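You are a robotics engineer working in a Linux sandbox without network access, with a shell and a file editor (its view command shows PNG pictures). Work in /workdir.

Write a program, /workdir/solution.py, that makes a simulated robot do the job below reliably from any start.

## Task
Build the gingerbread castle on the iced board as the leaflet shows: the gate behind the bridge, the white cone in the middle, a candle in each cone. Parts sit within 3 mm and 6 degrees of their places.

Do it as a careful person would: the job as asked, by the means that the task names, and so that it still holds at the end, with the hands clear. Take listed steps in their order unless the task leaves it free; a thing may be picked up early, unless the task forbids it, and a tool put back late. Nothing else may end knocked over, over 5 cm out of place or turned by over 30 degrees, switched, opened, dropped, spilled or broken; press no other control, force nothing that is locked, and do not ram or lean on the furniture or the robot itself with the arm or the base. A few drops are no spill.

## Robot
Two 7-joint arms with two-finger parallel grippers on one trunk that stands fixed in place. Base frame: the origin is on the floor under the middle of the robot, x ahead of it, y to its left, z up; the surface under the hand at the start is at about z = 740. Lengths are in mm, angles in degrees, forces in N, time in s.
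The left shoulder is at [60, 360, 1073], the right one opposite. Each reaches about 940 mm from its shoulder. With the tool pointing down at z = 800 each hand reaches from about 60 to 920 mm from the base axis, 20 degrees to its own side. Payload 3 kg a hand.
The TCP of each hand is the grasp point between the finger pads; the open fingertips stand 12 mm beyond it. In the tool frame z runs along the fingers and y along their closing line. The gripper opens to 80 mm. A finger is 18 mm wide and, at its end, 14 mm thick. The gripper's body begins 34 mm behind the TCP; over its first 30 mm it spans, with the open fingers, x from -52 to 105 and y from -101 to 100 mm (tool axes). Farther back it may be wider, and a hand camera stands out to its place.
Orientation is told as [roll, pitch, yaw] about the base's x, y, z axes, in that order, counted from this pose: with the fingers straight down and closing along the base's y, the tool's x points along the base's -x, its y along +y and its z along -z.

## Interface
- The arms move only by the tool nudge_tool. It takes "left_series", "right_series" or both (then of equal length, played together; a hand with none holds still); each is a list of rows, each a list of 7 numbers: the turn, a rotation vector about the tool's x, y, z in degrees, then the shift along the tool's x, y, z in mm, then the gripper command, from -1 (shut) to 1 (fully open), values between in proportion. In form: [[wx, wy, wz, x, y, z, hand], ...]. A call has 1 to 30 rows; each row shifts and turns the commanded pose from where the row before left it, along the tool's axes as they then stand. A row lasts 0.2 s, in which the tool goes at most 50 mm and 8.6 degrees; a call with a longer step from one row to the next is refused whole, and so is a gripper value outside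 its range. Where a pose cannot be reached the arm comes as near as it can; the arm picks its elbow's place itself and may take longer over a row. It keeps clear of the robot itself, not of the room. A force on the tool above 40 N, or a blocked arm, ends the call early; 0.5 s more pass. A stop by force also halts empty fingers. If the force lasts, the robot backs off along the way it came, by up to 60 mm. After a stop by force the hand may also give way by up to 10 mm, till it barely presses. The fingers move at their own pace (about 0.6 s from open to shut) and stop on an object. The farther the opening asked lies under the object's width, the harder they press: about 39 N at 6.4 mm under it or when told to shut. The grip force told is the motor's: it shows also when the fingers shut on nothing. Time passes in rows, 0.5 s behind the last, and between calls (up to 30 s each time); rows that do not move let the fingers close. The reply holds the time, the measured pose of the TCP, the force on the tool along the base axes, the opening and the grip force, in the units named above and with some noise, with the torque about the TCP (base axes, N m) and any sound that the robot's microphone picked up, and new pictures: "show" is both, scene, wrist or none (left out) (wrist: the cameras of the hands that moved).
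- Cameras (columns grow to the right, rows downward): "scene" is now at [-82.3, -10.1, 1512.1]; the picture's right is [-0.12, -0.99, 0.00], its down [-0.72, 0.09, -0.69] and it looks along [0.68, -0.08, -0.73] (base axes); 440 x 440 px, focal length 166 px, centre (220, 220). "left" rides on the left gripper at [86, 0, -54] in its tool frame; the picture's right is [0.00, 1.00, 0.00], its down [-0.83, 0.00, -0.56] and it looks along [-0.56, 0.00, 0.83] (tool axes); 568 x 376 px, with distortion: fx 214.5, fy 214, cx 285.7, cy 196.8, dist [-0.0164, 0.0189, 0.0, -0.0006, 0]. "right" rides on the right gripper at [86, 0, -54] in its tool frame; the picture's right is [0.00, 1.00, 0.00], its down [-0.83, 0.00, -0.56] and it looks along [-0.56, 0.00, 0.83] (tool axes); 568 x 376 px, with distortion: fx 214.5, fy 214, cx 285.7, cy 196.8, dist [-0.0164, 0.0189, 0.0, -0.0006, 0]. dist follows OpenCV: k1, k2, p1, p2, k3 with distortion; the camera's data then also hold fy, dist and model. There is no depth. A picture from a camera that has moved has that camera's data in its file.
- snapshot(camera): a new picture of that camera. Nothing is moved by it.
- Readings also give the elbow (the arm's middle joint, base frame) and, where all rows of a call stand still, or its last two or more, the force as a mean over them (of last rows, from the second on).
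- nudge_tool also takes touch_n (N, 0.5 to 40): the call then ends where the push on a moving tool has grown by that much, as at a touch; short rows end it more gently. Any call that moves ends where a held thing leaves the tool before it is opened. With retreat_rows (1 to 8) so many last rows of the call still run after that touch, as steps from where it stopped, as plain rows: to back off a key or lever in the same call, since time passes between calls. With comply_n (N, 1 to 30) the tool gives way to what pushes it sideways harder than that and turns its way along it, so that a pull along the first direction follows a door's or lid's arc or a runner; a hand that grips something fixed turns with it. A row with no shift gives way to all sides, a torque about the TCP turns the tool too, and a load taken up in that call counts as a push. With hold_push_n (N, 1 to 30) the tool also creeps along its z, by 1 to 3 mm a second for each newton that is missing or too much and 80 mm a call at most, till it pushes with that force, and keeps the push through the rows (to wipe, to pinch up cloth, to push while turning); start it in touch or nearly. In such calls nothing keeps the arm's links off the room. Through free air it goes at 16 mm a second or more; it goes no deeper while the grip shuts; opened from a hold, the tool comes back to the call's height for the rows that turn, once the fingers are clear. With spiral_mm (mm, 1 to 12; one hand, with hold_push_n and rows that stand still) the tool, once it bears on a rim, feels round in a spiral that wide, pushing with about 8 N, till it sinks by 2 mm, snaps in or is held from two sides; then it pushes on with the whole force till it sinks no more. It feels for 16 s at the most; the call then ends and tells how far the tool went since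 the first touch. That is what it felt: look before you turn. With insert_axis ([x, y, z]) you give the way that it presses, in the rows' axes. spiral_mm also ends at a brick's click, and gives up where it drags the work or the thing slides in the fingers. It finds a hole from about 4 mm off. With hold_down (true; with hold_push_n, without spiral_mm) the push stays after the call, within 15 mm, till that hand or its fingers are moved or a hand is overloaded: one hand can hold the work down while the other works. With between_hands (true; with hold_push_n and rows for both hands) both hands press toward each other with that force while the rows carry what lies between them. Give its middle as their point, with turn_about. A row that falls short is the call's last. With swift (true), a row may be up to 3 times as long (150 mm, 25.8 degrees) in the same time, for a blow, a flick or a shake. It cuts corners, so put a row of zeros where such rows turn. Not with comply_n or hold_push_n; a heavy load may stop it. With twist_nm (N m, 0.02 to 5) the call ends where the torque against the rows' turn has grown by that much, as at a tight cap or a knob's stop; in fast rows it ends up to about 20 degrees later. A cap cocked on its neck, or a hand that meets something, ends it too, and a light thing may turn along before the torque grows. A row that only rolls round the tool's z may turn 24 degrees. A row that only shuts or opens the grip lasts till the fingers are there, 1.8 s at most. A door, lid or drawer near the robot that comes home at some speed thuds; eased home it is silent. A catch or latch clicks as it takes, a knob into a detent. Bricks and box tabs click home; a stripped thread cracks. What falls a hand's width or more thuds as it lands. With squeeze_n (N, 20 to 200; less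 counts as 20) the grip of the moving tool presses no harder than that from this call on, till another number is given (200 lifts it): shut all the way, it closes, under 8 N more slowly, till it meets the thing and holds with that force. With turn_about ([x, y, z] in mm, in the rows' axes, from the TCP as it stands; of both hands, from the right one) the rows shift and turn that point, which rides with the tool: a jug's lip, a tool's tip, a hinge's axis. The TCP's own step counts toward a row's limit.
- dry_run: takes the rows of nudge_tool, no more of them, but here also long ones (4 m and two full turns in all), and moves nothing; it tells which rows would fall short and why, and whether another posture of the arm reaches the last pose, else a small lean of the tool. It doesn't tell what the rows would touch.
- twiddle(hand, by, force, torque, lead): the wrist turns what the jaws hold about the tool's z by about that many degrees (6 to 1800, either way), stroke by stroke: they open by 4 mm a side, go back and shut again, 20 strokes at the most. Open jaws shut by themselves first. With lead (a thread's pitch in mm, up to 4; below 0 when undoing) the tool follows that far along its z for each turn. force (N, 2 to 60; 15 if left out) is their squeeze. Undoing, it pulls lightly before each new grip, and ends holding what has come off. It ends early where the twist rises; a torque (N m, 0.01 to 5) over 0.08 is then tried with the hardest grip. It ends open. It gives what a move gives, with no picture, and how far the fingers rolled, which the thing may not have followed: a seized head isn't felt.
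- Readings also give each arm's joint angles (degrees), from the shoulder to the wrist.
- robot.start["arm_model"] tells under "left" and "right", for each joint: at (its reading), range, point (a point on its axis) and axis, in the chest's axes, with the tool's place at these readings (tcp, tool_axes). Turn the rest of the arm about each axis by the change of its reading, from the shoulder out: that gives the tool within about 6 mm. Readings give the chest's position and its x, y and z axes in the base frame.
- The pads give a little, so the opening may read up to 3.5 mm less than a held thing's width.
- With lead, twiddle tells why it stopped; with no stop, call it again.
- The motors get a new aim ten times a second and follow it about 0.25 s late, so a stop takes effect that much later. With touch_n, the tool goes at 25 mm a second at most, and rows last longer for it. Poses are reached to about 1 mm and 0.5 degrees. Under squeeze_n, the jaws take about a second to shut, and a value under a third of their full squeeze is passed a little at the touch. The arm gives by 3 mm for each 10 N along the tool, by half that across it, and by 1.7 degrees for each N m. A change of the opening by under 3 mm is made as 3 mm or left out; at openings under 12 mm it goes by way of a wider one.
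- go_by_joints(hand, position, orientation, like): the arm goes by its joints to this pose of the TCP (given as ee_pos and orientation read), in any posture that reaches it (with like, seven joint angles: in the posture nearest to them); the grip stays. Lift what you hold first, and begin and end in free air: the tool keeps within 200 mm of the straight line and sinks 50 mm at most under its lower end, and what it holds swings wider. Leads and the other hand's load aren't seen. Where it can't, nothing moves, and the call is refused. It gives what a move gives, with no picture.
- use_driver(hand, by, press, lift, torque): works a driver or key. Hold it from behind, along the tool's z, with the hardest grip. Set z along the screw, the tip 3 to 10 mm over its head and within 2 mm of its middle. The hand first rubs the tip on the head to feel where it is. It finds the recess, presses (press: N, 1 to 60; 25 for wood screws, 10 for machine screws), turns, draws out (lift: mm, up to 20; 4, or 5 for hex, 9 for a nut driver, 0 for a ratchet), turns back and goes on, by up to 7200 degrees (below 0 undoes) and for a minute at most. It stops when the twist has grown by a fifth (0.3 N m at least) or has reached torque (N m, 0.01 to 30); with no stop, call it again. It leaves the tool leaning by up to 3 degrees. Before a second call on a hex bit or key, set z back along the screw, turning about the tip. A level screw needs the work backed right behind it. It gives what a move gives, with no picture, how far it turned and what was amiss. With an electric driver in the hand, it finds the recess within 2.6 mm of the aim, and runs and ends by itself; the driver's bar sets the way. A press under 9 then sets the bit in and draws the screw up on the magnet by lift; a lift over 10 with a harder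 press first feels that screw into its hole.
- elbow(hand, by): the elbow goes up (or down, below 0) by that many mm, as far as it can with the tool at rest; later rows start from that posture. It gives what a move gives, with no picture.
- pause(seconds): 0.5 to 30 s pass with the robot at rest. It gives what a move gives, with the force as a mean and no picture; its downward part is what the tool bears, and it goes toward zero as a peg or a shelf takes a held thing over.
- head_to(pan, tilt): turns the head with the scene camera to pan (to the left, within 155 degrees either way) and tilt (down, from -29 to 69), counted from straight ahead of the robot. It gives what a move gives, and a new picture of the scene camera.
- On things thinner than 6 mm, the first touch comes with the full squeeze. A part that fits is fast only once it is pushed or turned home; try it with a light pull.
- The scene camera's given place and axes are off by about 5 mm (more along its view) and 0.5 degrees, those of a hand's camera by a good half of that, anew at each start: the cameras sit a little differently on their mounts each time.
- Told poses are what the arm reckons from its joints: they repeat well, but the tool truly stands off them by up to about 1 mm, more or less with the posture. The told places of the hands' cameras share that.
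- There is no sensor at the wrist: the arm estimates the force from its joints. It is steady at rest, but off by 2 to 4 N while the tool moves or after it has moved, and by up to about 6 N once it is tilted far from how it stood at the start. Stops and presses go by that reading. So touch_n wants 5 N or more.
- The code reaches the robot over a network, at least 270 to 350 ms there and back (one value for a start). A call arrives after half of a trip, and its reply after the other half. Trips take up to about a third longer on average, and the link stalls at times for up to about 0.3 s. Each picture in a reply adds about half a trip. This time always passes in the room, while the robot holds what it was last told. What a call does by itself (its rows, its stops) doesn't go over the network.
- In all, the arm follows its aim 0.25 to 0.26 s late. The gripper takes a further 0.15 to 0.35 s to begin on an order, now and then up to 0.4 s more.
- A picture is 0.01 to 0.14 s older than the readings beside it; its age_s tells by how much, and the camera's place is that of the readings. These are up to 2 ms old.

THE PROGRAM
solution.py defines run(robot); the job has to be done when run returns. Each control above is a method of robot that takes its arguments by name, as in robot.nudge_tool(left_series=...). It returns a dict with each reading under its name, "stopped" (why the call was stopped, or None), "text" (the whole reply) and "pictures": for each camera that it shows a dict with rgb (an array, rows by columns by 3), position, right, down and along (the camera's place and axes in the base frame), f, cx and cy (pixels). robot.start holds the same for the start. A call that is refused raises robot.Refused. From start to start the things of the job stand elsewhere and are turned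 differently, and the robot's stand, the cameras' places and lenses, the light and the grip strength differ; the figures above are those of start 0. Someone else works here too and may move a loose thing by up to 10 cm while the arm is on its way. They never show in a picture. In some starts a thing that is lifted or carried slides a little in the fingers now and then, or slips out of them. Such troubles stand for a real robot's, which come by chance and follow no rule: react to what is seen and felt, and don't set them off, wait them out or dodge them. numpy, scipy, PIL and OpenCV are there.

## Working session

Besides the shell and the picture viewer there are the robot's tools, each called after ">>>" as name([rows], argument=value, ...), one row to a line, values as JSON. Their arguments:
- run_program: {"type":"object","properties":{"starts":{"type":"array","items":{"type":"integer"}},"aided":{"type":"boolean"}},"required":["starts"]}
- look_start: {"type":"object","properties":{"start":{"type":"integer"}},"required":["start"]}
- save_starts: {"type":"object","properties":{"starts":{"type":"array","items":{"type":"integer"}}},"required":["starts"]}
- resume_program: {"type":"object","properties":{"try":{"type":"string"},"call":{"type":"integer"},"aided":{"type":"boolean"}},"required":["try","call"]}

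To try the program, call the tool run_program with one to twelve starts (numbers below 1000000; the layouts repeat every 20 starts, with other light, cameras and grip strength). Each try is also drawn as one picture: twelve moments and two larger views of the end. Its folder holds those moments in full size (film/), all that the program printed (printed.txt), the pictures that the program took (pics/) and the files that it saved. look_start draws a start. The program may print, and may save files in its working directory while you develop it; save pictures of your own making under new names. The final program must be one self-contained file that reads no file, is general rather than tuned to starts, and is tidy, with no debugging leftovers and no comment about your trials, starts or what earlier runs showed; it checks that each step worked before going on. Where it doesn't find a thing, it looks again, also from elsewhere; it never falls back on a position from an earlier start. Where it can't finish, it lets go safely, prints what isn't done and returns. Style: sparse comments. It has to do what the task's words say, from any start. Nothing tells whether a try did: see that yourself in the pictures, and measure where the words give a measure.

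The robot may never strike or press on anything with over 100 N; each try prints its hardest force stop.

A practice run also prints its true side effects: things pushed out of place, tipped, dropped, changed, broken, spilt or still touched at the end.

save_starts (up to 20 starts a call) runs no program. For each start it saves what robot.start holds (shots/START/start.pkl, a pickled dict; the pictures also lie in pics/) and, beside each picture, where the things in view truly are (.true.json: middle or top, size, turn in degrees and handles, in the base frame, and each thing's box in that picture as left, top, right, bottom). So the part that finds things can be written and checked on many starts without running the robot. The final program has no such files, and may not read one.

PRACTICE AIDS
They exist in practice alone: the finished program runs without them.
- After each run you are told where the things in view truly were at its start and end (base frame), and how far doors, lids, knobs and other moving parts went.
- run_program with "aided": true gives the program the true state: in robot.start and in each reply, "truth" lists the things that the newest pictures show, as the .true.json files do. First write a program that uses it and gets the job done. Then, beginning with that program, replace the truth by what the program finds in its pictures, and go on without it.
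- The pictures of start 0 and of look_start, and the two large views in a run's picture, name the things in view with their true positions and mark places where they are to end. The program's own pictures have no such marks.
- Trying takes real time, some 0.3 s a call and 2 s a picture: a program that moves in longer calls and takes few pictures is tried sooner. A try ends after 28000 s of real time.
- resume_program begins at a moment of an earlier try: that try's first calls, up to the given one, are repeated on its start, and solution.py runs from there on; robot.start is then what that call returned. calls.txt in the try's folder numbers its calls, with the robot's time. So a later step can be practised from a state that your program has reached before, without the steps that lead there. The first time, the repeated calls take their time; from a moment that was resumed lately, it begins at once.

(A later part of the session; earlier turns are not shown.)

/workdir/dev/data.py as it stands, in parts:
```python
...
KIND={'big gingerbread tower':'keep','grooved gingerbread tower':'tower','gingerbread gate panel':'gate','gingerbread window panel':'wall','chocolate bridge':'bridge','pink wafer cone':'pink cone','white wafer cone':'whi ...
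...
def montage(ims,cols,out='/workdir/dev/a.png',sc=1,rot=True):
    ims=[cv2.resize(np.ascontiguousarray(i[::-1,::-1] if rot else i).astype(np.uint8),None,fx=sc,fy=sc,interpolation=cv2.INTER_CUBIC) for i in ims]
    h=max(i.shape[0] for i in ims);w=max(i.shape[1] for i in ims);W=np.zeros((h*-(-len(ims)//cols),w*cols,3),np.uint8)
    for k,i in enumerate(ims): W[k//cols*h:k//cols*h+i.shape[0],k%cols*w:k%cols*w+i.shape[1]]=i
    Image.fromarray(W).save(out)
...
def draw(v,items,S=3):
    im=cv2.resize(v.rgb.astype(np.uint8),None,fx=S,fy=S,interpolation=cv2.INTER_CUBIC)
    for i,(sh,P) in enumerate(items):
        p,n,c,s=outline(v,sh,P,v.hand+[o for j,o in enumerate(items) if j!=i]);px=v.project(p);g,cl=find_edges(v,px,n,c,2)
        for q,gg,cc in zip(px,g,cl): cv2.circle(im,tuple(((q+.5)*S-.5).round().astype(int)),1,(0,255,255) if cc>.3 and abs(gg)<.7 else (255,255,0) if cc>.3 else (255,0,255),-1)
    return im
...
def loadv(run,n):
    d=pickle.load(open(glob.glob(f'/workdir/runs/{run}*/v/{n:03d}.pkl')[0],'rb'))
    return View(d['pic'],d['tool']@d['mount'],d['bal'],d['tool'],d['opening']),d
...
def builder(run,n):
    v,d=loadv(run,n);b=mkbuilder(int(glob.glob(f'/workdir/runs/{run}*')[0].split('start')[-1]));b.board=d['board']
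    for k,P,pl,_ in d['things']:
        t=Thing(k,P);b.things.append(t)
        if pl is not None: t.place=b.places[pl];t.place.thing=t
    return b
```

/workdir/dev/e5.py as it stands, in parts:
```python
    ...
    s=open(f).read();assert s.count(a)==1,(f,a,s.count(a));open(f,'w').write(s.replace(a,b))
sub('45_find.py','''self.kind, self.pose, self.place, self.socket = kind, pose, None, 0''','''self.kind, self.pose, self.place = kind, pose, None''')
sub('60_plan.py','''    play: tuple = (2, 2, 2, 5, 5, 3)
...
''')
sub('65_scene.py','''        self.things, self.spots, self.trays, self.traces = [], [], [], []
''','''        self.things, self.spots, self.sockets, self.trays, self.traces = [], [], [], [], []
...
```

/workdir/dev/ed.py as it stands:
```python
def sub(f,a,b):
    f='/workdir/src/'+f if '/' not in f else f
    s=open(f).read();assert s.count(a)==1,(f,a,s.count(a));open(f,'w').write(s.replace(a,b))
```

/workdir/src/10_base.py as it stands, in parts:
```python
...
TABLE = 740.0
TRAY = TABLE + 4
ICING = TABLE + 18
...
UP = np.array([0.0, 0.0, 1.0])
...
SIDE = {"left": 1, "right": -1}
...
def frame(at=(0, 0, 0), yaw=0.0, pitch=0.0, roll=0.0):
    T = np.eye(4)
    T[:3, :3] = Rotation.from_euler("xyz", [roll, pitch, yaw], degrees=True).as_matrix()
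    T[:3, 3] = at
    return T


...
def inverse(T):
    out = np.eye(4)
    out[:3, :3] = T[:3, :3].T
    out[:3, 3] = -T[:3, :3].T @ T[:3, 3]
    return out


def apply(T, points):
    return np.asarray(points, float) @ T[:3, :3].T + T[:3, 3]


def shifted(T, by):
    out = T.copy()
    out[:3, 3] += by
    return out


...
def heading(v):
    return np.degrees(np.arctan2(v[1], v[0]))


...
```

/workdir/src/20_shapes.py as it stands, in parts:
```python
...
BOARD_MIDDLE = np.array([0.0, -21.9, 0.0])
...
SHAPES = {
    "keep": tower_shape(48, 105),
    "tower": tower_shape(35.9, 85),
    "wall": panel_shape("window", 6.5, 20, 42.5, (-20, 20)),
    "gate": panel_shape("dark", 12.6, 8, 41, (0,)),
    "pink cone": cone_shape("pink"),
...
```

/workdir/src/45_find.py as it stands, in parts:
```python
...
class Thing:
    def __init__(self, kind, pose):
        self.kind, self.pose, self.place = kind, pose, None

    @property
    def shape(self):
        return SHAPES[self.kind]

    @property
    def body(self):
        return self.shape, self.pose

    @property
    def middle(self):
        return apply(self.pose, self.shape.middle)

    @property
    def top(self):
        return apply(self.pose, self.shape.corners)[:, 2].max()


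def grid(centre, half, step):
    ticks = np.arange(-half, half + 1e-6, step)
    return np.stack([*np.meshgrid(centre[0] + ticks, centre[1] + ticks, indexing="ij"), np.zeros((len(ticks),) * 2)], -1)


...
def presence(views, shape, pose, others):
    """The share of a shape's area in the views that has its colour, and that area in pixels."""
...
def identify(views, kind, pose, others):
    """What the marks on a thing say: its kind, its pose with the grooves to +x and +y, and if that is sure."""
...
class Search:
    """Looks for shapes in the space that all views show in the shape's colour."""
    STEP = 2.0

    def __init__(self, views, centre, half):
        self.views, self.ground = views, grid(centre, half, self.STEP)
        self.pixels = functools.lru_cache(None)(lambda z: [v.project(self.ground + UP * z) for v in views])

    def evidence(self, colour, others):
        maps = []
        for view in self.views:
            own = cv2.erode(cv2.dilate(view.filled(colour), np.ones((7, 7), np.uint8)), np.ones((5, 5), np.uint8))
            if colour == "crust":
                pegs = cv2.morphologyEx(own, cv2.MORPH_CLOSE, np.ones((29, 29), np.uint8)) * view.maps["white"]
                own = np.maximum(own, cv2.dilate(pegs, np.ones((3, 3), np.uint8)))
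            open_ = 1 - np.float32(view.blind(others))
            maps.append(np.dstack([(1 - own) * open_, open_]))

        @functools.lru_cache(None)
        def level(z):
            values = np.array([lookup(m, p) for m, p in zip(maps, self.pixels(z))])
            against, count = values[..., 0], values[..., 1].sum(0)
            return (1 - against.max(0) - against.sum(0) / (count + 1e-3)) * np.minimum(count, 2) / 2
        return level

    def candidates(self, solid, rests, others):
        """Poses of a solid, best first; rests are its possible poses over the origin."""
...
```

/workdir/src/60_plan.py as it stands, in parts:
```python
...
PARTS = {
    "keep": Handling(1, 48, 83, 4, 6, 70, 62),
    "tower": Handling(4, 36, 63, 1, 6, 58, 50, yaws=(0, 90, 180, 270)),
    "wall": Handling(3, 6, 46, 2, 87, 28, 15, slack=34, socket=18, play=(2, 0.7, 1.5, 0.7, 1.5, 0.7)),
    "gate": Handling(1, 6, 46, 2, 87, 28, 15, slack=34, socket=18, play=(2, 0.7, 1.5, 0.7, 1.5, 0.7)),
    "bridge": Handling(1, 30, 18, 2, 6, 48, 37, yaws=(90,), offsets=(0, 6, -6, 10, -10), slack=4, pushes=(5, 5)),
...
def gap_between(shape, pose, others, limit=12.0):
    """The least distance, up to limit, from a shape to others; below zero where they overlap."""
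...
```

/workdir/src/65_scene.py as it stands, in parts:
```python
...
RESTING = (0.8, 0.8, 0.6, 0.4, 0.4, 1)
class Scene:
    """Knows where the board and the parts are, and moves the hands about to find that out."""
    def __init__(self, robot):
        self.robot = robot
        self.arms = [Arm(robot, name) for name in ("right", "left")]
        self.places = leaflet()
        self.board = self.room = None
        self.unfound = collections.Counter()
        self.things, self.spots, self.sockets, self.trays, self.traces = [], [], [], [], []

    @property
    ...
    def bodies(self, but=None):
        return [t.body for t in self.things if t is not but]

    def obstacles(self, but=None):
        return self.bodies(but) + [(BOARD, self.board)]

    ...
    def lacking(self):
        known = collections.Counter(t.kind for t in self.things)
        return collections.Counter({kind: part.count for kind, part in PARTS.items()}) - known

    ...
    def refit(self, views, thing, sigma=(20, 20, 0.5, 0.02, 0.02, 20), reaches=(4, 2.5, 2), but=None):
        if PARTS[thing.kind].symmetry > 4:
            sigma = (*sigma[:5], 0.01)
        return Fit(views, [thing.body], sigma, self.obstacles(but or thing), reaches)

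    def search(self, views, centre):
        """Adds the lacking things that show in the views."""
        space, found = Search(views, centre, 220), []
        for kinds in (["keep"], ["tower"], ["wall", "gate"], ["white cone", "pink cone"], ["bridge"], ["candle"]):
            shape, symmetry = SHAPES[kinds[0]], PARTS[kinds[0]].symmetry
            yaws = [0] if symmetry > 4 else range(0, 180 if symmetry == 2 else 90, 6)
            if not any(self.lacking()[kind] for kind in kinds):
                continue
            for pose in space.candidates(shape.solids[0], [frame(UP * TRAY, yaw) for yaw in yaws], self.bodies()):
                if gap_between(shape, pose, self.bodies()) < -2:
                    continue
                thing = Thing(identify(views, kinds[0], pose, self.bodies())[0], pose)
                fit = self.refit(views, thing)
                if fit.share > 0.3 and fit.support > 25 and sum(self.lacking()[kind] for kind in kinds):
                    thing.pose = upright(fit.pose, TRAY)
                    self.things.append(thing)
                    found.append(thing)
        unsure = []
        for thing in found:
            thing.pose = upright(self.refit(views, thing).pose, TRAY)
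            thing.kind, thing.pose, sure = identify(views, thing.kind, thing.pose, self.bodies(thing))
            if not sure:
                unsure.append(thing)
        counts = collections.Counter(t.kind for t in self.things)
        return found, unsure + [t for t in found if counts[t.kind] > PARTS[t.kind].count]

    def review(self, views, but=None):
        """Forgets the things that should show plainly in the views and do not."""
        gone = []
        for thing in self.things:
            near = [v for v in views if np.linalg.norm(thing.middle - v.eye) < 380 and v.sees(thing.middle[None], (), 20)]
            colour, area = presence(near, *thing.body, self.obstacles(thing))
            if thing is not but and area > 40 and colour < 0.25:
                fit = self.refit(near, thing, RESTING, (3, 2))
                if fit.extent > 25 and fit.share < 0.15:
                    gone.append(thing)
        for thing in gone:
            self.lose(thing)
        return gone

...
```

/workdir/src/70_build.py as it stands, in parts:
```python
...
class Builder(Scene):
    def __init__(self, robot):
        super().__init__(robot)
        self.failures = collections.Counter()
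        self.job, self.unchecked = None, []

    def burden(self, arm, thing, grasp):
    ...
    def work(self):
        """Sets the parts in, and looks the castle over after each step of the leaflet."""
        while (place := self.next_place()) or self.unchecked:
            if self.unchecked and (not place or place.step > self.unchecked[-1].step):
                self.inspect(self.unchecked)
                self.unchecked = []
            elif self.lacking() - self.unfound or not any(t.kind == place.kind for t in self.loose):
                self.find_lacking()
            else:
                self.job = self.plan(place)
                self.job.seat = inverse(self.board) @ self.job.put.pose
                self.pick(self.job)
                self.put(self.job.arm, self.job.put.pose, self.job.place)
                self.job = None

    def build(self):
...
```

```bash
cd /workdir && cat > dev/e1.py <<'E'
exec(open('/workdir/dev/ed.py').read())
sub('45_find.py','''    @property
    def top(self):
        return apply(self.pose, self.shape.corners)[:, 2].max()
''','''    @property
    def top(self):
        return apply(self.pose, self.shape.corners)[:, 2].max()

    @property
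    def foot(self):
        return apply(self.pose, self.shape.corners)[:, 2].min()
''')
sub('45_find.py','''    """Looks for shapes in the space that all views show in the shape's colour."""
    STEP = 2.0

    def __init__(self, views, centre, half):
        self.views, self.ground = views, grid(centre, half, self.STEP)
''','''    """Looks for shapes in the space that all views show in the shape's colour, over the board and beside it."""
    STEP = 2.0

    def __init__(self, views, centre, board):
        self.views, self.ground = views, grid(centre, 220, self.STEP)
        x, y, _ = abs(apply(inverse(board), self.ground) - BOARD_MIDDLE).transpose(2, 0, 1)
        self.ground[..., 2] = np.where((x < 100) & (y < 118), ICING, TRAY)
''')
s=open('/workdir/src/65_scene.py').read()
a=s.index('    def search(self, views, centre):');b=s.index('    def review(')
s=s[:a]+'''    def settle(self, views, thing):
        """Fits a roughly known loose thing to the views, at rest on the table, a tray or the icing."""
        thing.pose = max((self.refit(views, thing, (20, 20, 1.5, 0.02, 0.02, 20), reaches)
                          for reaches in ((4, 2.5, 2), (12, 8, 4, 2.5, 2))), key=lambda fit: fit.share).pose
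        floor = min((TABLE, TRAY, ICING), key=lambda z: abs(z - thing.foot) - 2 * (z == TRAY))
        thing.pose = shifted(thing.pose, UP * (floor - thing.foot))
        fit = self.refit(views, thing, (20, 20, 0.02, 0.02, 0.02, 20))
        thing.pose = fit.pose
        return fit

    def search_places(self, views):
        """Adds the lacking things that have fallen into their places, all the way or not."""
        for place in self.places:
            if self.lacking()[place.kind] and not place.thing and all(p.thing for p in place.on):
                seat, part = self.board @ place.pose, PARTS[place.kind]
                fits = [self.refit(views, Thing(place.kind, shifted(seat, UP * z)), part.play, (5, 3, 2))
                        for z in range(0, int(part.entry), 4)]
                fit = max(fits, key=lambda fit: fit.share)
                thing = Thing(place.kind, fit.pose)
                if self.shows(views, thing, fit):
                    self.things.append(thing)
                    if np.linalg.norm((fit.pose - seat)[:3, 3]) < 4:
                        thing.pose, thing.place, place.thing = seat, place, thing
                        self.unchecked.append(place)

    def shows(self, views, thing, fit):
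        return (fit.share > 0.4 and fit.support > 25 and gap_between(*thing.body, self.bodies()) > -3
                and presence(views, *thing.body, self.obstacles())[0] > 0.6)

    def search(self, views, centre):
        """Adds the lacking things that show in the views."""
        space, found = Search(views, centre, self.board), []
        for kinds in (["keep"], ["tower"], ["wall", "gate"], ["white cone", "pink cone"], ["bridge"], ["candle"]):
            shape, symmetry = SHAPES[kinds[0]], PARTS[kinds[0]].symmetry
            yaws = [0] if symmetry > 4 else range(0, 180 if symmetry == 2 else 90, 6)
            if not any(self.lacking()[kind] for kind in kinds):
                continue
            for pose in space.candidates(shape.solids[0], [frame(yaw=yaw) for yaw in yaws], self.bodies()):
                if any(self.lacking()[kind] for kind in kinds) and gap_between(shape, pose, self.bodies()) > -6:
                    thing = Thing(identify(views, kinds[0], pose, self.bodies())[0], pose)
                    if self.shows(views, thing, self.settle(views, thing)):
                        self.things.append(thing)
                        found.append(thing)
        unsure = []
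        for thing in found:
            thing.pose = self.refit(views, thing, (20, 20, 0.02, 0.02, 0.02, 20)).pose
            thing.kind, thing.pose, sure = identify(views, thing.kind, thing.pose, self.bodies(thing))
            if not sure:
                unsure.append(thing)
        counts = collections.Counter(t.kind for t in self.things)
        return found, unsure + [t for t in found if counts[t.kind] > PARTS[t.kind].count]

'''+s[b:]
open('/workdir/src/65_scene.py','w').write(s)
sub('65_scene.py','''        self.things, self.spots, self.sockets, self.trays, self.traces = [], [], [], [], []
''','''        self.things, self.spots, self.sockets, self.trays, self.traces, self.unchecked = [], [], [], [], [], []
''')
sub('70_build.py','''        self.job, self.unchecked = None, []
''','''        self.job = None
''')
E
python3 dev/e1.py
cat > dev/ts.py <<'E'
# initial surveys: shares of accepted / rejected candidates against the truth
exec(open('/workdir/dev/data.py').read())
import time
rows=[]
_sh=Scene.shows
def sh(self,views,thing,fit):
    r=_sh(self,views,thing,fit);rows.append((thing,fit.share,fit.support,presence(views,*thing.body,self.obstacles())[0],r));return r
Scene.shows=sh
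def truths(ds): return list({(t['name'],tuple(t['centre'])):t for d in ds for t in d['truth'] or []}.values())
for run in sorted(x.split('/')[-1] for p in sys.argv[1:] for x in glob.glob(f'/workdir/runs/{p}*')):
    L=open(f'/workdir/runs/{run}/log.txt').read().split('\n');S=[i for i,l in enumerate(L) if l.startswith('  search')]
    looks=[[int(x.split()[1]) for x in L[:i] if x.startswith('  look')][-3:] for i in S[:3]]
    done=set()
    for ns in looks:
        vs,ds=zip(*[loadv(run,n) for n in ns])
        if ds[0]['arm'] in done: continue
        done.add(ds[0]['arm']);b=builder(run,ns[0]);rows.clear();t0=time.time()
        c=b.centre+(0,315*SIDE[ds[0]['arm']],0);f,u=b.search(list(vs),c);T=truths(ds)
        def err(t):
            e=[np.linalg.norm(np.array(x['centre'])-t.middle) for x in T if KIND.get(x['name'],'').split()[-1:]==t.kind.split()[-1:] or {KIND.get(x['name']),t.kind}=={'wall','gate'}];return min(e,default=99)
        acc=[r for r in rows if r[4]];rej=[r for r in rows if not r[4]]
        print(run[4:],ds[0]['arm'][0],len(f),'uns',len(u),'err %.1f'%max(map(err,f)),'z',{round(t.foot) for t in f},'minq %.2f %s'%min((r[1],r[0].kind) for r in acc),'minp %.2f %s'%min((r[3],r[0].kind) for r in acc),'rej',len(rej),[(r[0].kind,round(r[1],2),round(r[3],2),int(err(r[0]))) for r in sorted(rej,key=lambda r:-r[1])[:2] if r[1]>.25],'%.0fs'%(time.time()-t0),flush=True)
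E
python3 dev/ts.py 013 > dev/o1.txt 2>&1 & python3 dev/ts.py 014 > dev/o2.txt 2>&1; wait; cat dev/o1.txt dev/o2.txt | sed 's/np.float64//g'
```

```text
start41 r 9 uns 0 err 79.6 z {744} minq 0.58 candle minp 0.61 gate rej 9 [] 5s
start41 l 10 uns 0 err 99.0 z {744} minq 0.53 white cone minp 0.66 tower rej 2 [('tower', (0.77), (0.54), 0)] 5s
start42 r 9 uns 0 err 79.4 z {744} minq 0.60 candle minp 0.62 gate rej 10 [] 6s
start42 l 10 uns 0 err 99.0 z {744} minq 0.47 white cone minp 0.66 keep rej 3 [('tower', (0.69), (0.5), 0)] 6s
start43 r 9 uns 0 err 80.5 z {744} minq 0.56 candle minp 0.62 gate rej 8 [] 5s
start43 l 10 uns 0 err 99.0 z {744} minq 0.50 white cone minp 0.66 tower rej 2 [('tower', (0.73), (0.46), 0)] 5s
start45 r 9 uns 4 err 79.2 z {744} minq 0.57 candle minp 0.69 wall rej 14 [('bridge', (0.33), (0.35), 99)] 6s
start45 l 10 uns 0 err 99.0 z {744} minq 0.48 pink cone minp 0.64 tower rej 4 [('tower', (0.82), (0.57), 1), ('tower', (0.74), (0.0), 0)] 6s
start46 r 8 uns 0 err 80.7 z {744} minq 0.57 candle minp 0.66 candle rej 16 [('wall', (0.47), (0.55), 0)] 6s
start46 l 10 uns 0 err 99.0 z {744} minq 0.48 pink cone minp 0.68 tower rej 1 [('tower', (0.64), (0.53), 0)] 5s
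start49 r 9 uns 0 err 80.8 z {744} minq 0.49 wall minp 0.63 wall rej 14 [('bridge', (0.28), (0.14), 99)] 6s
start49 l 10 uns 1 err 99.0 z {744} minq 0.49 pink cone minp 0.67 tower rej 5 [('tower', (0.78), (0.49), 0)] 7s
start50 r 7 uns 0 err 80.1 z {744} minq 0.57 candle minp 0.68 candle rej 21 [('wall', (0.56), (0.6), 0), ('wall', (0.26), (0.51), 34)] 7s
start50 l 11 uns 0 err 99.0 z {744} minq 0.47 white cone minp 0.64 tower rej 1 [('keep', (0.25), (0.63), 111)] 5s
start51 r 9 uns 0 err 80.6 z {744} minq 0.58 wall minp 0.61 gate rej 10 [] 5s
start51 l 10 uns 0 err 99.0 z {744} minq 0.46 white cone minp 0.64 tower rej 3 [('tower', (0.81), (0.45), 0)] 5s
start52 r 9 uns 0 err 79.6 z {744} minq 0.57 wall minp 0.68 gate rej 11 [] 5s
start52 l 10 uns 0 err 99.0 z {744} minq 0.41 pink cone minp 0.67 keep rej 1 [('tower', (0.54), (0.51), 0)] 5s
start55 r 9 uns 0 err 79.3 z {744} minq 0.58 wall minp 0.71 candle rej 17 [] 6s
start55 l 10 uns 0 err 99.0 z {744} minq 0.44 white cone minp 0.70 tower rej 3 [('tower', (0.75), (0.6), 0)] 5s
start56 r 9 uns 0 err 79.8 z {744} minq 0.56 candle minp 0.69 wall rej 16 [('bridge', (0.29), (0.19), 99), ('tower', (0.26), (0.62), 560)] 6s
start56 l 11 uns 1 err 99.0 z {744} minq 0.53 white cone minp 0.75 tower rej 1 [] 5s
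start58 r 9 uns 0 err 80.1 z {744} minq 0.56 wall minp 0.63 wall rej 12 [] 5s
start58 l 10 uns 0 err 99.0 z {744} minq 0.50 pink cone minp 0.66 tower rej 2 [('tower', (0.8), (0.53), 1)] 5s
start60 r 9 uns 4 err 79.6 z {744} minq 0.57 candle minp 0.69 wall rej 16 [] 7s
start61 r 9 uns 0 err 79.7 z {744} minq 0.56 candle minp 0.61 gate rej 10 [] 5s
start61 l 10 uns 0 err 99.0 z {744} minq 0.50 white cone minp 0.69 tower rej 4 [('tower', (0.8), (0.52), 0)] 6s
start62 r 9 uns 0 err 79.7 z {744} minq 0.57 candle minp 0.65 gate rej 13 [] 6s
start62 l 10 uns 1 err 99.0 z {744} minq 0.51 pink cone minp 0.70 keep rej 1 [('tower', (0.73), (0.53), 0)] 5s
start64 r 8 uns 0 err 79.7 z {744} minq 0.52 wall minp 0.64 wall rej 17 [('wall', (0.51), (0.58), 0)] 7s
start64 l 11 uns 0 err 99.0 z {744} minq 0.47 pink cone minp 0.67 tower rej 1 [] 5s
start66 r 8 uns 0 err 80.4 z {744} minq 0.53 wall minp 0.74 candle rej 21 [('bridge', (0.27), (0.37), 99), ('gate', (0.26), (0.59), 14)] 8s
start66 l 11 uns 0 err 99.0 z {744} minq 0.52 pink cone minp 0.60 tower rej 0 [] 5s
start67 r 9 uns 0 err 80.5 z {744} minq 0.59 wall minp 0.63 wall rej 13 [] 6s
start67 l 10 uns 1 err 99.0 z {744} minq 0.51 white cone minp 0.71 tower rej 1 [('tower', (0.72), (0.55), 0)] 5s
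start69 r 9 uns 0 err 80.0 z {744} minq 0.51 wall minp 0.65 candle rej 15 [] 6s
start69 l 10 uns 1 err 99.0 z {744} minq 0.48 white cone minp 0.61 tower rej 3 [('tower', (0.65), (0.42), 0)] 6s
start70 r 8 uns 0 err 79.9 z {744} minq 0.52 wall minp 0.60 wall rej 22 [('gate', (0.3), (0.55), 16), ('wall', (0.27), (0.47), 35)] 8s
start70 l 10 uns 0 err 99.0 z {744} minq 0.49 white cone minp 0.63 tower rej 2 [('white cone', (0.38), (0.76), 89)] 5s
start72 r 9 uns 0 err 79.7 z {744} minq 0.57 candle minp 0.64 gate rej 12 [] 6s
start72 l 10 uns 0 err 99.0 z {744} minq 0.53 white cone minp 0.71 keep rej 2 [('tower', (0.69), (0.55), 0)] 5s
start73 r 9 uns 0 err 79.7 z {744} minq 0.55 wall minp 0.63 wall rej 10 [] 5s
start73 l 11 uns 0 err 99.0 z {744} minq 0.52 pink cone minp 0.63 tower rej 1 [] 6s
```

```bash
cd /workdir && cat > dev/e1.py <<'E'
exec(open('/workdir/dev/ed.py').read())
sub('65_scene.py','''        return (fit.share > 0.4 and fit.support > 25 and gap_between(*thing.body, self.bodies()) > -3
                and presence(views, *thing.body, self.obstacles())[0] > 0.6)
''','''        return fit.share > 0.33 and fit.support > 25 and gap_between(*thing.body, self.bodies()) > -3
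''')
s=open('/workdir/dev/ts.py').read()
s=s.replace("        acc=[r","        q2=sorted((round(float(b.refit(list(vs),t,RESTING,(3,2)).share),2),round(float(presence(vs,*t.body,b.obstacles(t))[0]),2),t.kind) for t in f)\n        acc=[r")
s=s.replace("'err %.1f'%max(map(err,f)),","'err %.1f'%max(e for e in map(err,f) if e<30),q2[:2],min(q[1] for q in q2),").replace("'minp %.2f %s'%min((r[3],r[0].kind) for r in acc),","").replace("(r[0].kind,round(r[1],2),round(r[3],2),int(err(r[0])))","'%s %.2f %.2f %d'%(r[0].kind,r[1],r[3],err(r[0]))")
open('/workdir/dev/ts.py','w').write(s)
E
python3 dev/e1.py; python3 dev/ts.py 013 > dev/o1.txt 2>&1 & python3 dev/ts.py 014 > dev/o2.txt 2>&1; wait; cat dev/o1.txt dev/o2.txt | sed "s/np.float64//g; s/start//; s/z {744} //; s/'//g"
```

```text
41 r 9 uns 0 err 1.2 [(0.58, 0.75, candle), (0.59, 0.77, candle)] 0.61 minq 0.58 candle rej 9 [] 6s
41 l 11 uns 0 err 1.6 [(0.53, 0.86, white cone), (0.54, 0.88, pink cone)] 0.48 minq 0.53 white cone rej 1 [] 6s
42 r 9 uns 0 err 1.2 [(0.6, 0.79, candle), (0.61, 0.77, candle)] 0.62 minq 0.60 candle rej 10 [] 6s
42 l 11 uns 0 err 0.9 [(0.46, 0.81, white cone), (0.5, 0.8, pink cone)] 0.5 minq 0.47 white cone rej 2 [] 6s
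43 r 9 uns 0 err 1.1 [(0.56, 0.75, candle), (0.58, 0.73, wall)] 0.62 minq 0.56 candle rej 8 [] 6s
43 l 11 uns 0 err 0.9 [(0.51, 0.88, white cone), (0.52, 0.82, pink cone)] 0.46 minq 0.50 white cone rej 1 [] 6s
45 r 9 uns 4 err 0.7 [(0.58, 0.7, candle), (0.58, 0.74, candle)] 0.7 minq 0.57 candle rej 14 [bridge 0.33 0.35 99] 6s
45 l 11 uns 0 err 1.3 [(0.5, 0.67, pink cone), (0.51, 0.73, white cone)] 0.0 minq 0.48 pink cone rej 2 [] 6s
46 r 9 uns 0 err 1.2 [(0.51, 0.55, wall), (0.57, 0.71, candle)] 0.55 minq 0.47 wall rej 10 [] 6s
46 l 11 uns 0 err 0.8 [(0.48, 0.92, pink cone), (0.49, 0.86, pink cone)] 0.53 minq 0.48 pink cone rej 0 [] 6s
49 r 9 uns 0 err 1.3 [(0.51, 0.79, wall), (0.53, 0.65, candle)] 0.63 minq 0.49 wall rej 14 [bridge 0.28 0.14 99] 7s
49 l 11 uns 1 err 0.9 [(0.49, 0.85, pink cone), (0.53, 0.79, pink cone)] 0.49 minq 0.49 pink cone rej 3 [] 6s
50 r 8 uns 0 err 0.5 [(0.56, 0.6, wall), (0.57, 0.7, candle)] 0.6 minq 0.56 wall rej 22 [bridge 0.29 0.29 99, wall 0.27 0.50 34] 8s
50 l 11 uns 0 err 1.6 [(0.48, 0.93, white cone), (0.51, 0.87, pink cone)] 0.64 minq 0.47 white cone rej 1 [keep 0.25 0.63 111] 6s
51 r 9 uns 0 err 1.0 [(0.58, 0.71, candle), (0.59, 0.75, wall)] 0.61 minq 0.58 wall rej 10 [] 6s
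51 l 11 uns 0 err 0.8 [(0.48, 0.86, white cone), (0.52, 0.78, pink cone)] 0.45 minq 0.46 white cone rej 2 [] 7s
52 r 9 uns 0 err 0.8 [(0.61, 0.69, wall), (0.61, 0.78, candle)] 0.68 minq 0.57 wall rej 11 [] 6s
52 l 11 uns 0 err 1.0 [(0.41, 0.82, pink cone), (0.44, 0.84, white cone)] 0.51 minq 0.41 pink cone rej 0 [] 6s
55 r 9 uns 0 err 1.0 [(0.58, 0.72, candle), (0.6, 0.72, candle)] 0.71 minq 0.58 wall rej 17 [] 7s
55 l 11 uns 0 err 1.1 [(0.46, 0.85, white cone), (0.54, 0.82, pink cone)] 0.6 minq 0.44 white cone rej 2 [] 6s
56 r 9 uns 0 err 1.0 [(0.56, 0.71, candle), (0.58, 0.7, candle)] 0.69 minq 0.56 candle rej 16 [bridge 0.29 0.19 99, tower 0.26 0.62 560] 7s
56 l 11 uns 1 err 0.7 [(0.52, 0.85, white cone), (0.55, 0.76, pink cone)] 0.75 minq 0.53 white cone rej 1 [] 6s
58 r 9 uns 0 err 1.4 [(0.57, 0.72, wall), (0.57, 0.76, candle)] 0.63 minq 0.56 wall rej 12 [] 6s
58 l 11 uns 0 err 1.5 [(0.51, 0.8, pink cone), (0.53, 0.79, pink cone)] 0.53 minq 0.50 pink cone rej 1 [] 6s
60 r 9 uns 4 err 0.8 [(0.57, 0.72, candle), (0.58, 0.69, wall)] 0.69 minq 0.57 candle rej 16 [] 6s
61 r 9 uns 0 err 0.6 [(0.55, 0.72, candle), (0.58, 0.75, candle)] 0.61 minq 0.56 candle rej 10 [] 6s
61 l 11 uns 0 err 1.5 [(0.51, 0.81, white cone), (0.56, 0.73, pink cone)] 0.52 minq 0.50 white cone rej 2 [] 7s
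62 r 9 uns 0 err 1.0 [(0.57, 0.72, candle), (0.59, 0.77, candle)] 0.65 minq 0.57 candle rej 13 [] 6s
62 l 11 uns 1 err 1.3 [(0.53, 0.84, pink cone), (0.54, 0.76, pink cone)] 0.53 minq 0.51 pink cone rej 0 [] 6s
64 r 9 uns 0 err 0.7 [(0.52, 0.58, wall), (0.53, 0.64, wall)] 0.58 minq 0.51 wall rej 12 [] 7s
64 l 11 uns 0 err 1.1 [(0.48, 0.7, pink cone), (0.5, 0.8, white cone)] 0.67 minq 0.47 pink cone rej 1 [] 6s
66 r 8 uns 0 err 1.3 [(0.53, 0.74, wall), (0.55, 0.75, candle)] 0.74 minq 0.53 wall rej 21 [bridge 0.27 0.37 99, gate 0.26 0.59 14] 8s
66 l 11 uns 0 err 1.3 [(0.53, 0.84, pink cone), (0.55, 0.78, pink cone)] 0.6 minq 0.52 pink cone rej 0 [] 5s
67 r 9 uns 0 err 0.8 [(0.59, 0.73, candle), (0.59, 0.75, wall)] 0.63 minq 0.59 wall rej 13 [] 6s
67 l 11 uns 1 err 1.1 [(0.51, 0.77, pink cone), (0.52, 0.82, white cone)] 0.55 minq 0.51 white cone rej 0 [] 6s
69 r 9 uns 0 err 0.7 [(0.53, 0.72, wall), (0.59, 0.68, candle)] 0.65 minq 0.51 wall rej 15 [] 7s
69 l 11 uns 1 err 1.1 [(0.48, 0.91, pink cone), (0.49, 0.89, pink cone)] 0.42 minq 0.48 white cone rej 2 [] 6s
70 r 8 uns 0 err 1.3 [(0.52, 0.6, wall), (0.55, 0.67, candle)] 0.6 minq 0.52 wall rej 22 [gate 0.30 0.55 16, wall 0.27 0.47 35] 8s
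70 l 11 uns 0 err 1.2 [(0.48, 0.76, pink cone), (0.49, 0.82, white cone)] 0.64 minq 0.38 pink cone rej 1 [] 6s
72 r 9 uns 0 err 0.9 [(0.57, 0.74, candle), (0.59, 0.74, candle)] 0.64 minq 0.57 candle rej 12 [] 6s
72 l 11 uns 0 err 0.8 [(0.53, 0.9, pink cone), (0.54, 0.92, white cone)] 0.55 minq 0.53 white cone rej 1 [] 6s
73 r 9 uns 0 err 0.9 [(0.58, 0.75, candle), (0.59, 0.63, wall)] 0.63 minq 0.55 wall rej 10 [] 5s
73 l 11 uns 0 err 1.1 [(0.53, 0.84, pink cone), (0.56, 0.85, pink cone)] 0.63 minq 0.52 pink cone rej 1 [] 6s
```

```bash
cd /workdir && cat > dev/t.py <<'E'
exec(open('/workdir/dev/data.py').read())
ims=[]
for run in ('013_start50','014_start66','014_start70'):
    vs,ds=zip(*[loadv(run,n) for n in (4,5,6)]);vs=list(vs);b=builder(run,4)
    c=b.centre+(0,-315,0)
    print(run,[l[:200] for l in open(f'/workdir/runs/{run}/log.txt') if 'search' in l][:1])
    print(' T',sorted({(KIND[t['name']],*t['centre'][:2],t['yaw']) for d in ds for t in d['truth'] if 'panel' in t['name']}))
    sp=Search(vs,c,b.board)
    for P in sp.candidates(SHAPES['wall'].solids[0],[frame(yaw=y) for y in range(0,180,6)],[]):
        t=Thing(identify(vs,'wall',P,[])[0],P);f=b.settle(vs,t);print('   ',P[:2,3].round(),round(heading(P[:,0])),'->',t.kind,t.pose[:3,3].round(),round(heading(t.pose[:,0])),round(f.share,2))
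    ims+=[v.rgb for v in vs]
montage(ims[:6],3,sc=.9)
E
python3 dev/t.py
```

```text
013_start50 ["  search 3.4s [('wall', 574, -355, 744, 92, 0), ('wall', 631, -353, 744, 92, 0), ('wall', 747, -349, 744, 92, 0), ('gate', 689, -351, 744, 92, 0), ('candle', 508, -358, 744, 0, 0), ('candle', 511, -43"]
 T [('gate', 690.0, -351.0, -88.0), ('wall', 574.0, -356.0, -88.0), ('wall', 632.0, -354.0, -88.0), ('wall', 748.0, -349.0, -88.0)]
    [ 574. -357.] 96 -> wall [ 574. -356.  744.] 92 0.57
    [ 754. -351.] 90 -> wall [ 748. -349.  744.] 92 0.61
    [ 636. -353.] 96 -> wall [ 632. -354.  744.] 92 0.54
    [ 700. -349.] 108 -> wall [ 705. -348.  744.] 112 0.19
    [ 728. -389.] 168 -> wall [ 732. -386.  744.] 161 0.17
    [ 670. -325.] 168 -> gate [ 673. -322.  744.] 163 0.18
    [ 658. -333.] 42 -> wall [ 652. -333.  744.] 36 0.16
    [ 720. -335.] 138 -> wall [ 724. -337.  744.] 138 0.21
    [ 726. -369.] 42 -> gate [ 725. -366.  744.] 41 0.21
    [ 728. -321.] 162 -> gate [ 730. -325.  744.] 156 0.22
    [ 672. -373.] 162 -> gate [ 686. -378.  744.] 160 0.18
    [ 674. -387.] 174 -> wall [ 680. -395.  744.] -174 0.16
014_start66 ["  search 3.4s [('wall', 478, -406, 744, 87, 0), ('wall', 536, -409, 744, 87, 0), ('wall', 652, -415, 744, 87, 0), ('candle', 416, -323, 744, 0, 0), ('candle', 410, -443, 744, 0, 0), ('candle', 408, -4"]
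 T [('gate', 594.0, -412.0, -93.0), ('wall', 478.0, -407.0, -93.0), ('wall', 536.0, -409.0, -93.0), ('wall', 651.0, -415.0, -93.0)]
    [ 478. -407.] 90 -> wall [ 478. -406.  744.] 87 0.63
    [ 538. -411.] 84 -> wall [ 536. -409.  744.] 87 0.53
    [ 652. -415.] 84 -> wall [ 652. -415.  744.] 87 0.6
    [ 606. -409.] 108 -> gate [ 606. -411.  744.] 102 0.25
    [ 570. -447.] 150 -> wall [ 565. -439.  744.] 147 0.13
    [ 624. -451.] 156 -> wall [ 625. -452.  744.] 159 0.16
    [ 630. -437.] 30 -> gate [ 630. -432.  744.] 34 0.19
    [ 628. -413.] 150 -> gate [ 633. -412.  744.] 152 0.18
    [ 632. -375.] 174 -> gate [ 626. -373.  744.] 170 0.17
    [ 630. -389.] 150 -> gate [ 629. -397.  744.] 139 0.21
    [ 576. -387.] 156 -> gate [ 579. -384.  744.] 154 0.19
    [ 522. -429.] 162 -> gate [ 524. -432.  744.] 163 0.11
014_start70 ["  search 3.7s [('wall', 574, -355, 744, 92, 0), ('wall', 748, -347, 744, 92, 0), ('candle', 508, -357, 744, 0, 0), ('candle', 510, -397, 744, 0, 0), ('candle', 511, -437, 744, 0, 0), ('candle', 504, -"]
 T [('gate', 690.0, -351.0, -88.0), ('wall', 574.0, -356.0, -88.0), ('wall', 632.0, -353.0, -88.0), ('wall', 748.0, -349.0, -88.0)]
    [ 574. -356.] 96 -> wall [ 574. -355.  744.] 93 0.53
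    [ 752. -348.] 96 -> wall [ 748. -348.  744.] 93 0.59
    [ 638. -352.] 96 -> wall [ 632. -353.  744.] 92 0.51
    [ 702. -346.] 108 -> gate [ 706. -347.  744.] 113 0.24
    [ 724. -384.] 162 -> wall [ 732. -384.  744.] 161 0.17
    [ 720. -334.] 138 -> wall [ 722. -335.  744.] 140 0.19
    [ 726. -368.] 42 -> wall [ 725. -365.  744.] 42 0.19
    [ 728. -320.] 162 -> gate [ 730. -323.  744.] 156 0.22
    [ 674. -372.] 162 -> gate [ 687. -377.  744.] 161 0.16
    [ 660. -332.] 42 -> wall [ 653. -335.  744.] 42 0.16
    [ 672. -324.] 168 -> gate [ 674. -321.  744.] 163 0.19
```

View /workdir/dev/a.png

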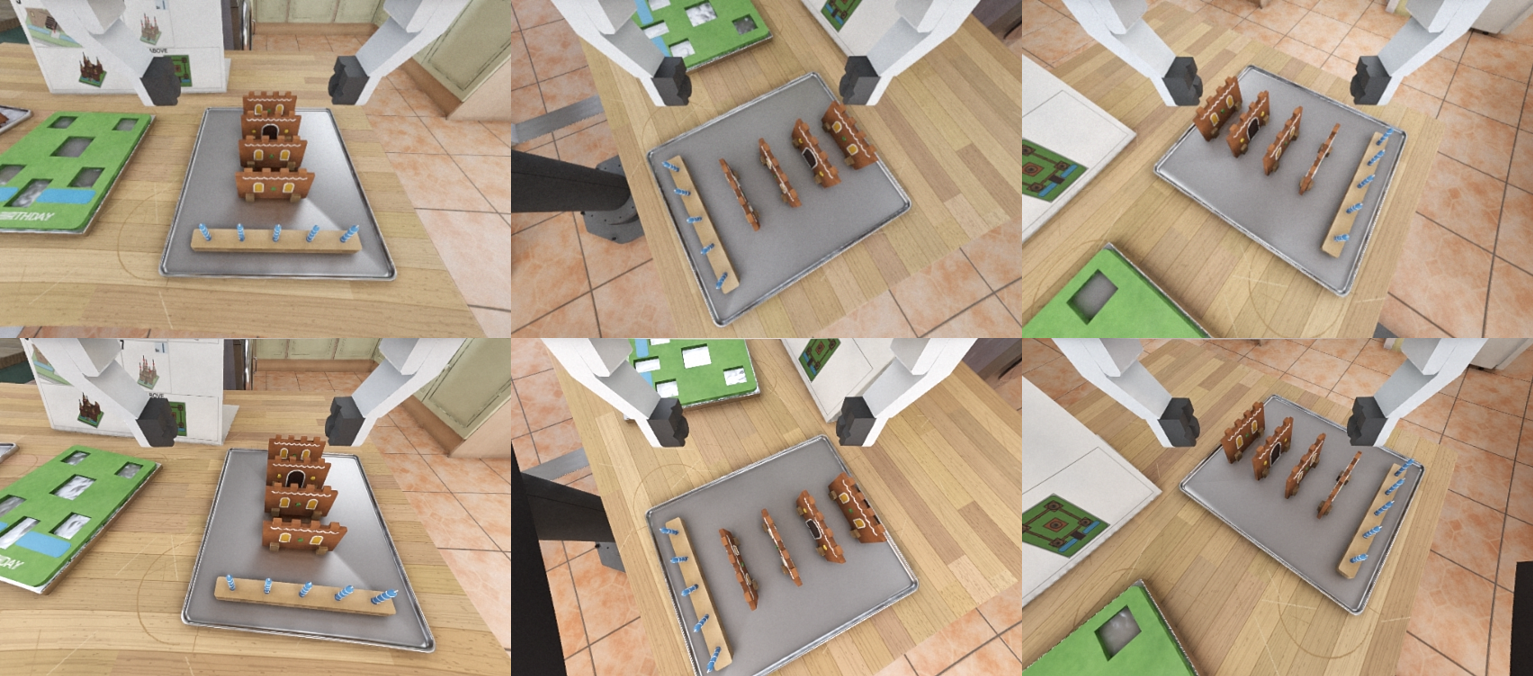

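```bash
cd /workdir && cat > dev/e1.py <<'E'
exec(open('/workdir/dev/ed.py').read())
sub('45_find.py','''                pegs = cv2.morphologyEx(own, cv2.MORPH_CLOSE, np.ones((29, 29), np.uint8)) * view.maps["white"]
                own = np.maximum(own, cv2.dilate(pegs, np.ones((3, 3), np.uint8)))
''','''                trim = np.maximum(view.maps["white"], view.maps["dark"])
                trim *= cv2.morphologyEx(own, cv2.MORPH_CLOSE, np.ones((29, 29), np.uint8))
                own = np.maximum(own, cv2.dilate(trim, np.ones((3, 3), np.uint8)))
''')
E
python3 dev/e1.py; python3 dev/t.py | grep -v "0\.[12]" | cut -c1-150; python3 dev/ts.py 013 > dev/o1.txt 2>&1 & python3 dev/ts.py 014 > dev/o2.txt 2>&1; wait; cat dev/o1.txt dev/o2.txt | sed "s/np.float64//g; s/start//; s/z {744} //; s/'//g" | grep -v "r 9 uns 0.*\[\] \|l 11 uns 0.*\[\] "
```

```text
013_start50 ["  search 3.4s [('wall', 574, -355, 744, 92, 0), ('wall', 631, -353, 744, 92, 0), ('wall', 747, -349, 744, 92, 0), ('gate', 689, -351, 74
 T [('gate', 690.0, -351.0, -88.0), ('wall', 574.0, -356.0, -88.0), ('wall', 632.0, -354.0, -88.0), ('wall', 748.0, -349.0, -88.0)]
    [ 574. -357.] 96 -> wall [ 574. -356.  744.] 92 0.57
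    [ 754. -351.] 90 -> wall [ 748. -349.  744.] 92 0.61
    [ 690. -351.] 96 -> gate [ 690. -352.  744.] 92 0.63
    [ 636. -353.] 96 -> wall [ 632. -354.  744.] 92 0.54
014_start66 ["  search 3.4s [('wall', 478, -406, 744, 87, 0), ('wall', 536, -409, 744, 87, 0), ('wall', 652, -415, 744, 87, 0), ('candle', 416, -323, 
 T [('gate', 594.0, -412.0, -93.0), ('wall', 478.0, -407.0, -93.0), ('wall', 536.0, -409.0, -93.0), ('wall', 651.0, -415.0, -93.0)]
    [ 478. -407.] 90 -> wall [ 478. -406.  744.] 87 0.63
    [ 538. -411.] 84 -> wall [ 536. -409.  744.] 87 0.53
    [ 658. -419.] 84 -> wall [ 652. -415.  744.] 87 0.6
    [ 596. -413.] 84 -> gate [ 594. -412.  744.] 87 0.61
014_start70 ["  search 3.7s [('wall', 574, -355, 744, 92, 0), ('wall', 748, -347, 744, 92, 0), ('candle', 508, -357, 744, 0, 0), ('candle', 510, -397,
 T [('gate', 690.0, -351.0, -88.0), ('wall', 574.0, -356.0, -88.0), ('wall', 632.0, -353.0, -88.0), ('wall', 748.0, -349.0, -88.0)]
    [ 574. -356.] 96 -> wall [ 574. -355.  744.] 93 0.53
    [ 754. -350.] 90 -> wall [ 748. -348.  744.] 93 0.59
    [ 690. -350.] 96 -> gate [ 690. -350.  744.] 93 0.6
    [ 638. -352.] 96 -> wall [ 632. -353.  744.] 92 0.51
49 l 11 uns 1 err 0.9 [(0.49, 0.85, pink cone), (0.53, 0.79, pink cone)] 0.49 minq 0.49 pink cone rej 4 [] 7s
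50 l 11 uns 0 err 1.6 [(0.48, 0.93, white cone), (0.51, 0.87, pink cone)] 0.64 minq 0.47 white cone rej 1 [keep 0.25 0.63 111] 6s
56 r 9 uns 0 err 1.0 [(0.56, 0.71, candle), (0.58, 0.7, candle)] 0.69 minq 0.56 candle rej 17 [bridge 0.29 0.19 99] 6s
56 l 11 uns 2 err 0.7 [(0.52, 0.85, white cone), (0.55, 0.76, pink cone)] 0.0 minq 0.53 white cone rej 1 [] 6s
62 l 11 uns 1 err 1.3 [(0.53, 0.84, pink cone), (0.54, 0.76, pink cone)] 0.53 minq 0.51 pink cone rej 2 [] 7s
67 l 11 uns 1 err 1.1 [(0.51, 0.77, pink cone), (0.52, 0.82, white cone)] 0.55 minq 0.51 white cone rej 0 [] 6s
69 l 11 uns 1 err 1.1 [(0.48, 0.91, pink cone), (0.49, 0.89, pink cone)] 0.42 minq 0.48 white cone rej 2 [] 5s
```

```bash
cd /workdir && cat > dev/t.py <<'E'
exec(open('/workdir/dev/data.py').read())
run='013_start56'
L=open(f'/workdir/runs/{run}/log.txt').read().split('\n');S=[i for i,l in enumerate(L) if l.startswith('  search')]
ns=[int(x.split()[1]) for x in L[:S[1]] if x.startswith('  look')][-3:];print(ns)
vs,ds=zip(*[loadv(run,n) for n in ns]);vs=list(vs);b=builder(run,ns[0])
f,u=b.search(vs,b.centre+(0,315,0))
for t in f: print(t.kind,t.pose[:3,3].round(),round(heading(t.pose[:,0])),t in u,[np.round(presence([v],*t.body,b.obstacles(t)),2) for v in vs],round(b.refit(vs,t,RESTING,(3,2)).share,2))
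montage([draw(v,[t.body for t in f],2) for v in vs],2,sc=.7)
E
python3 dev/t.py
```

```text
[10, 11, 12]
keep [647. 354. 744.] -1 False [array([  0.76, 846.5 ]), array([   0.79, 1468.67]), array([  0.88, 750.23])] 0.86
tower [567. 265. 744.] 90 False [array([  0.99, 665.67]), array([  0.93, 893.88]), array([   0.84, 1053.88])] 0.83
tower [568. 445. 744.] -1 False [array([  0.9 , 624.16]), array([   0.63, 1051.65]), array([  0.8 , 650.95])] 0.75
tower [647. 264. 744.] -1 True [array([0., 0.]), array([0., 0.]), array([0., 0.])] 0.72
tower [647. 264. 744.] -1 True [array([0., 0.]), array([0., 0.]), array([0., 0.])] 0.71
pink cone [491. 445. 744.] 0 False [array([  0.99, 241.09]), array([  0.61, 314.6 ]), array([  0.97, 204.41])] 0.57
pink cone [418. 446. 744.] 0 False [array([  0.93, 312.53]), array([  0.82, 306.03]), array([  0.98, 211.23])] 0.64
white cone [491. 356. 744.] 0 False [array([  0.95, 269.72]), array([  0.68, 319.76]), array([  0.94, 280.99])] 0.52
pink cone [418. 356. 744.] 0 False [array([  0.74, 363.14]), array([  0.67, 310.88]), array([  0.89, 294.55])] 0.55
pink cone [490. 265. 744.] 0 False [array([  0.8, 253.2]), array([  0.67, 265.32]), array([  0.83, 344.62])] 0.61
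bridge [568. 355. 744.] 90 False [array([  0.99, 140.25]), array([  1.  , 196.16]), array([  1.  , 168.04])] 0.9
```

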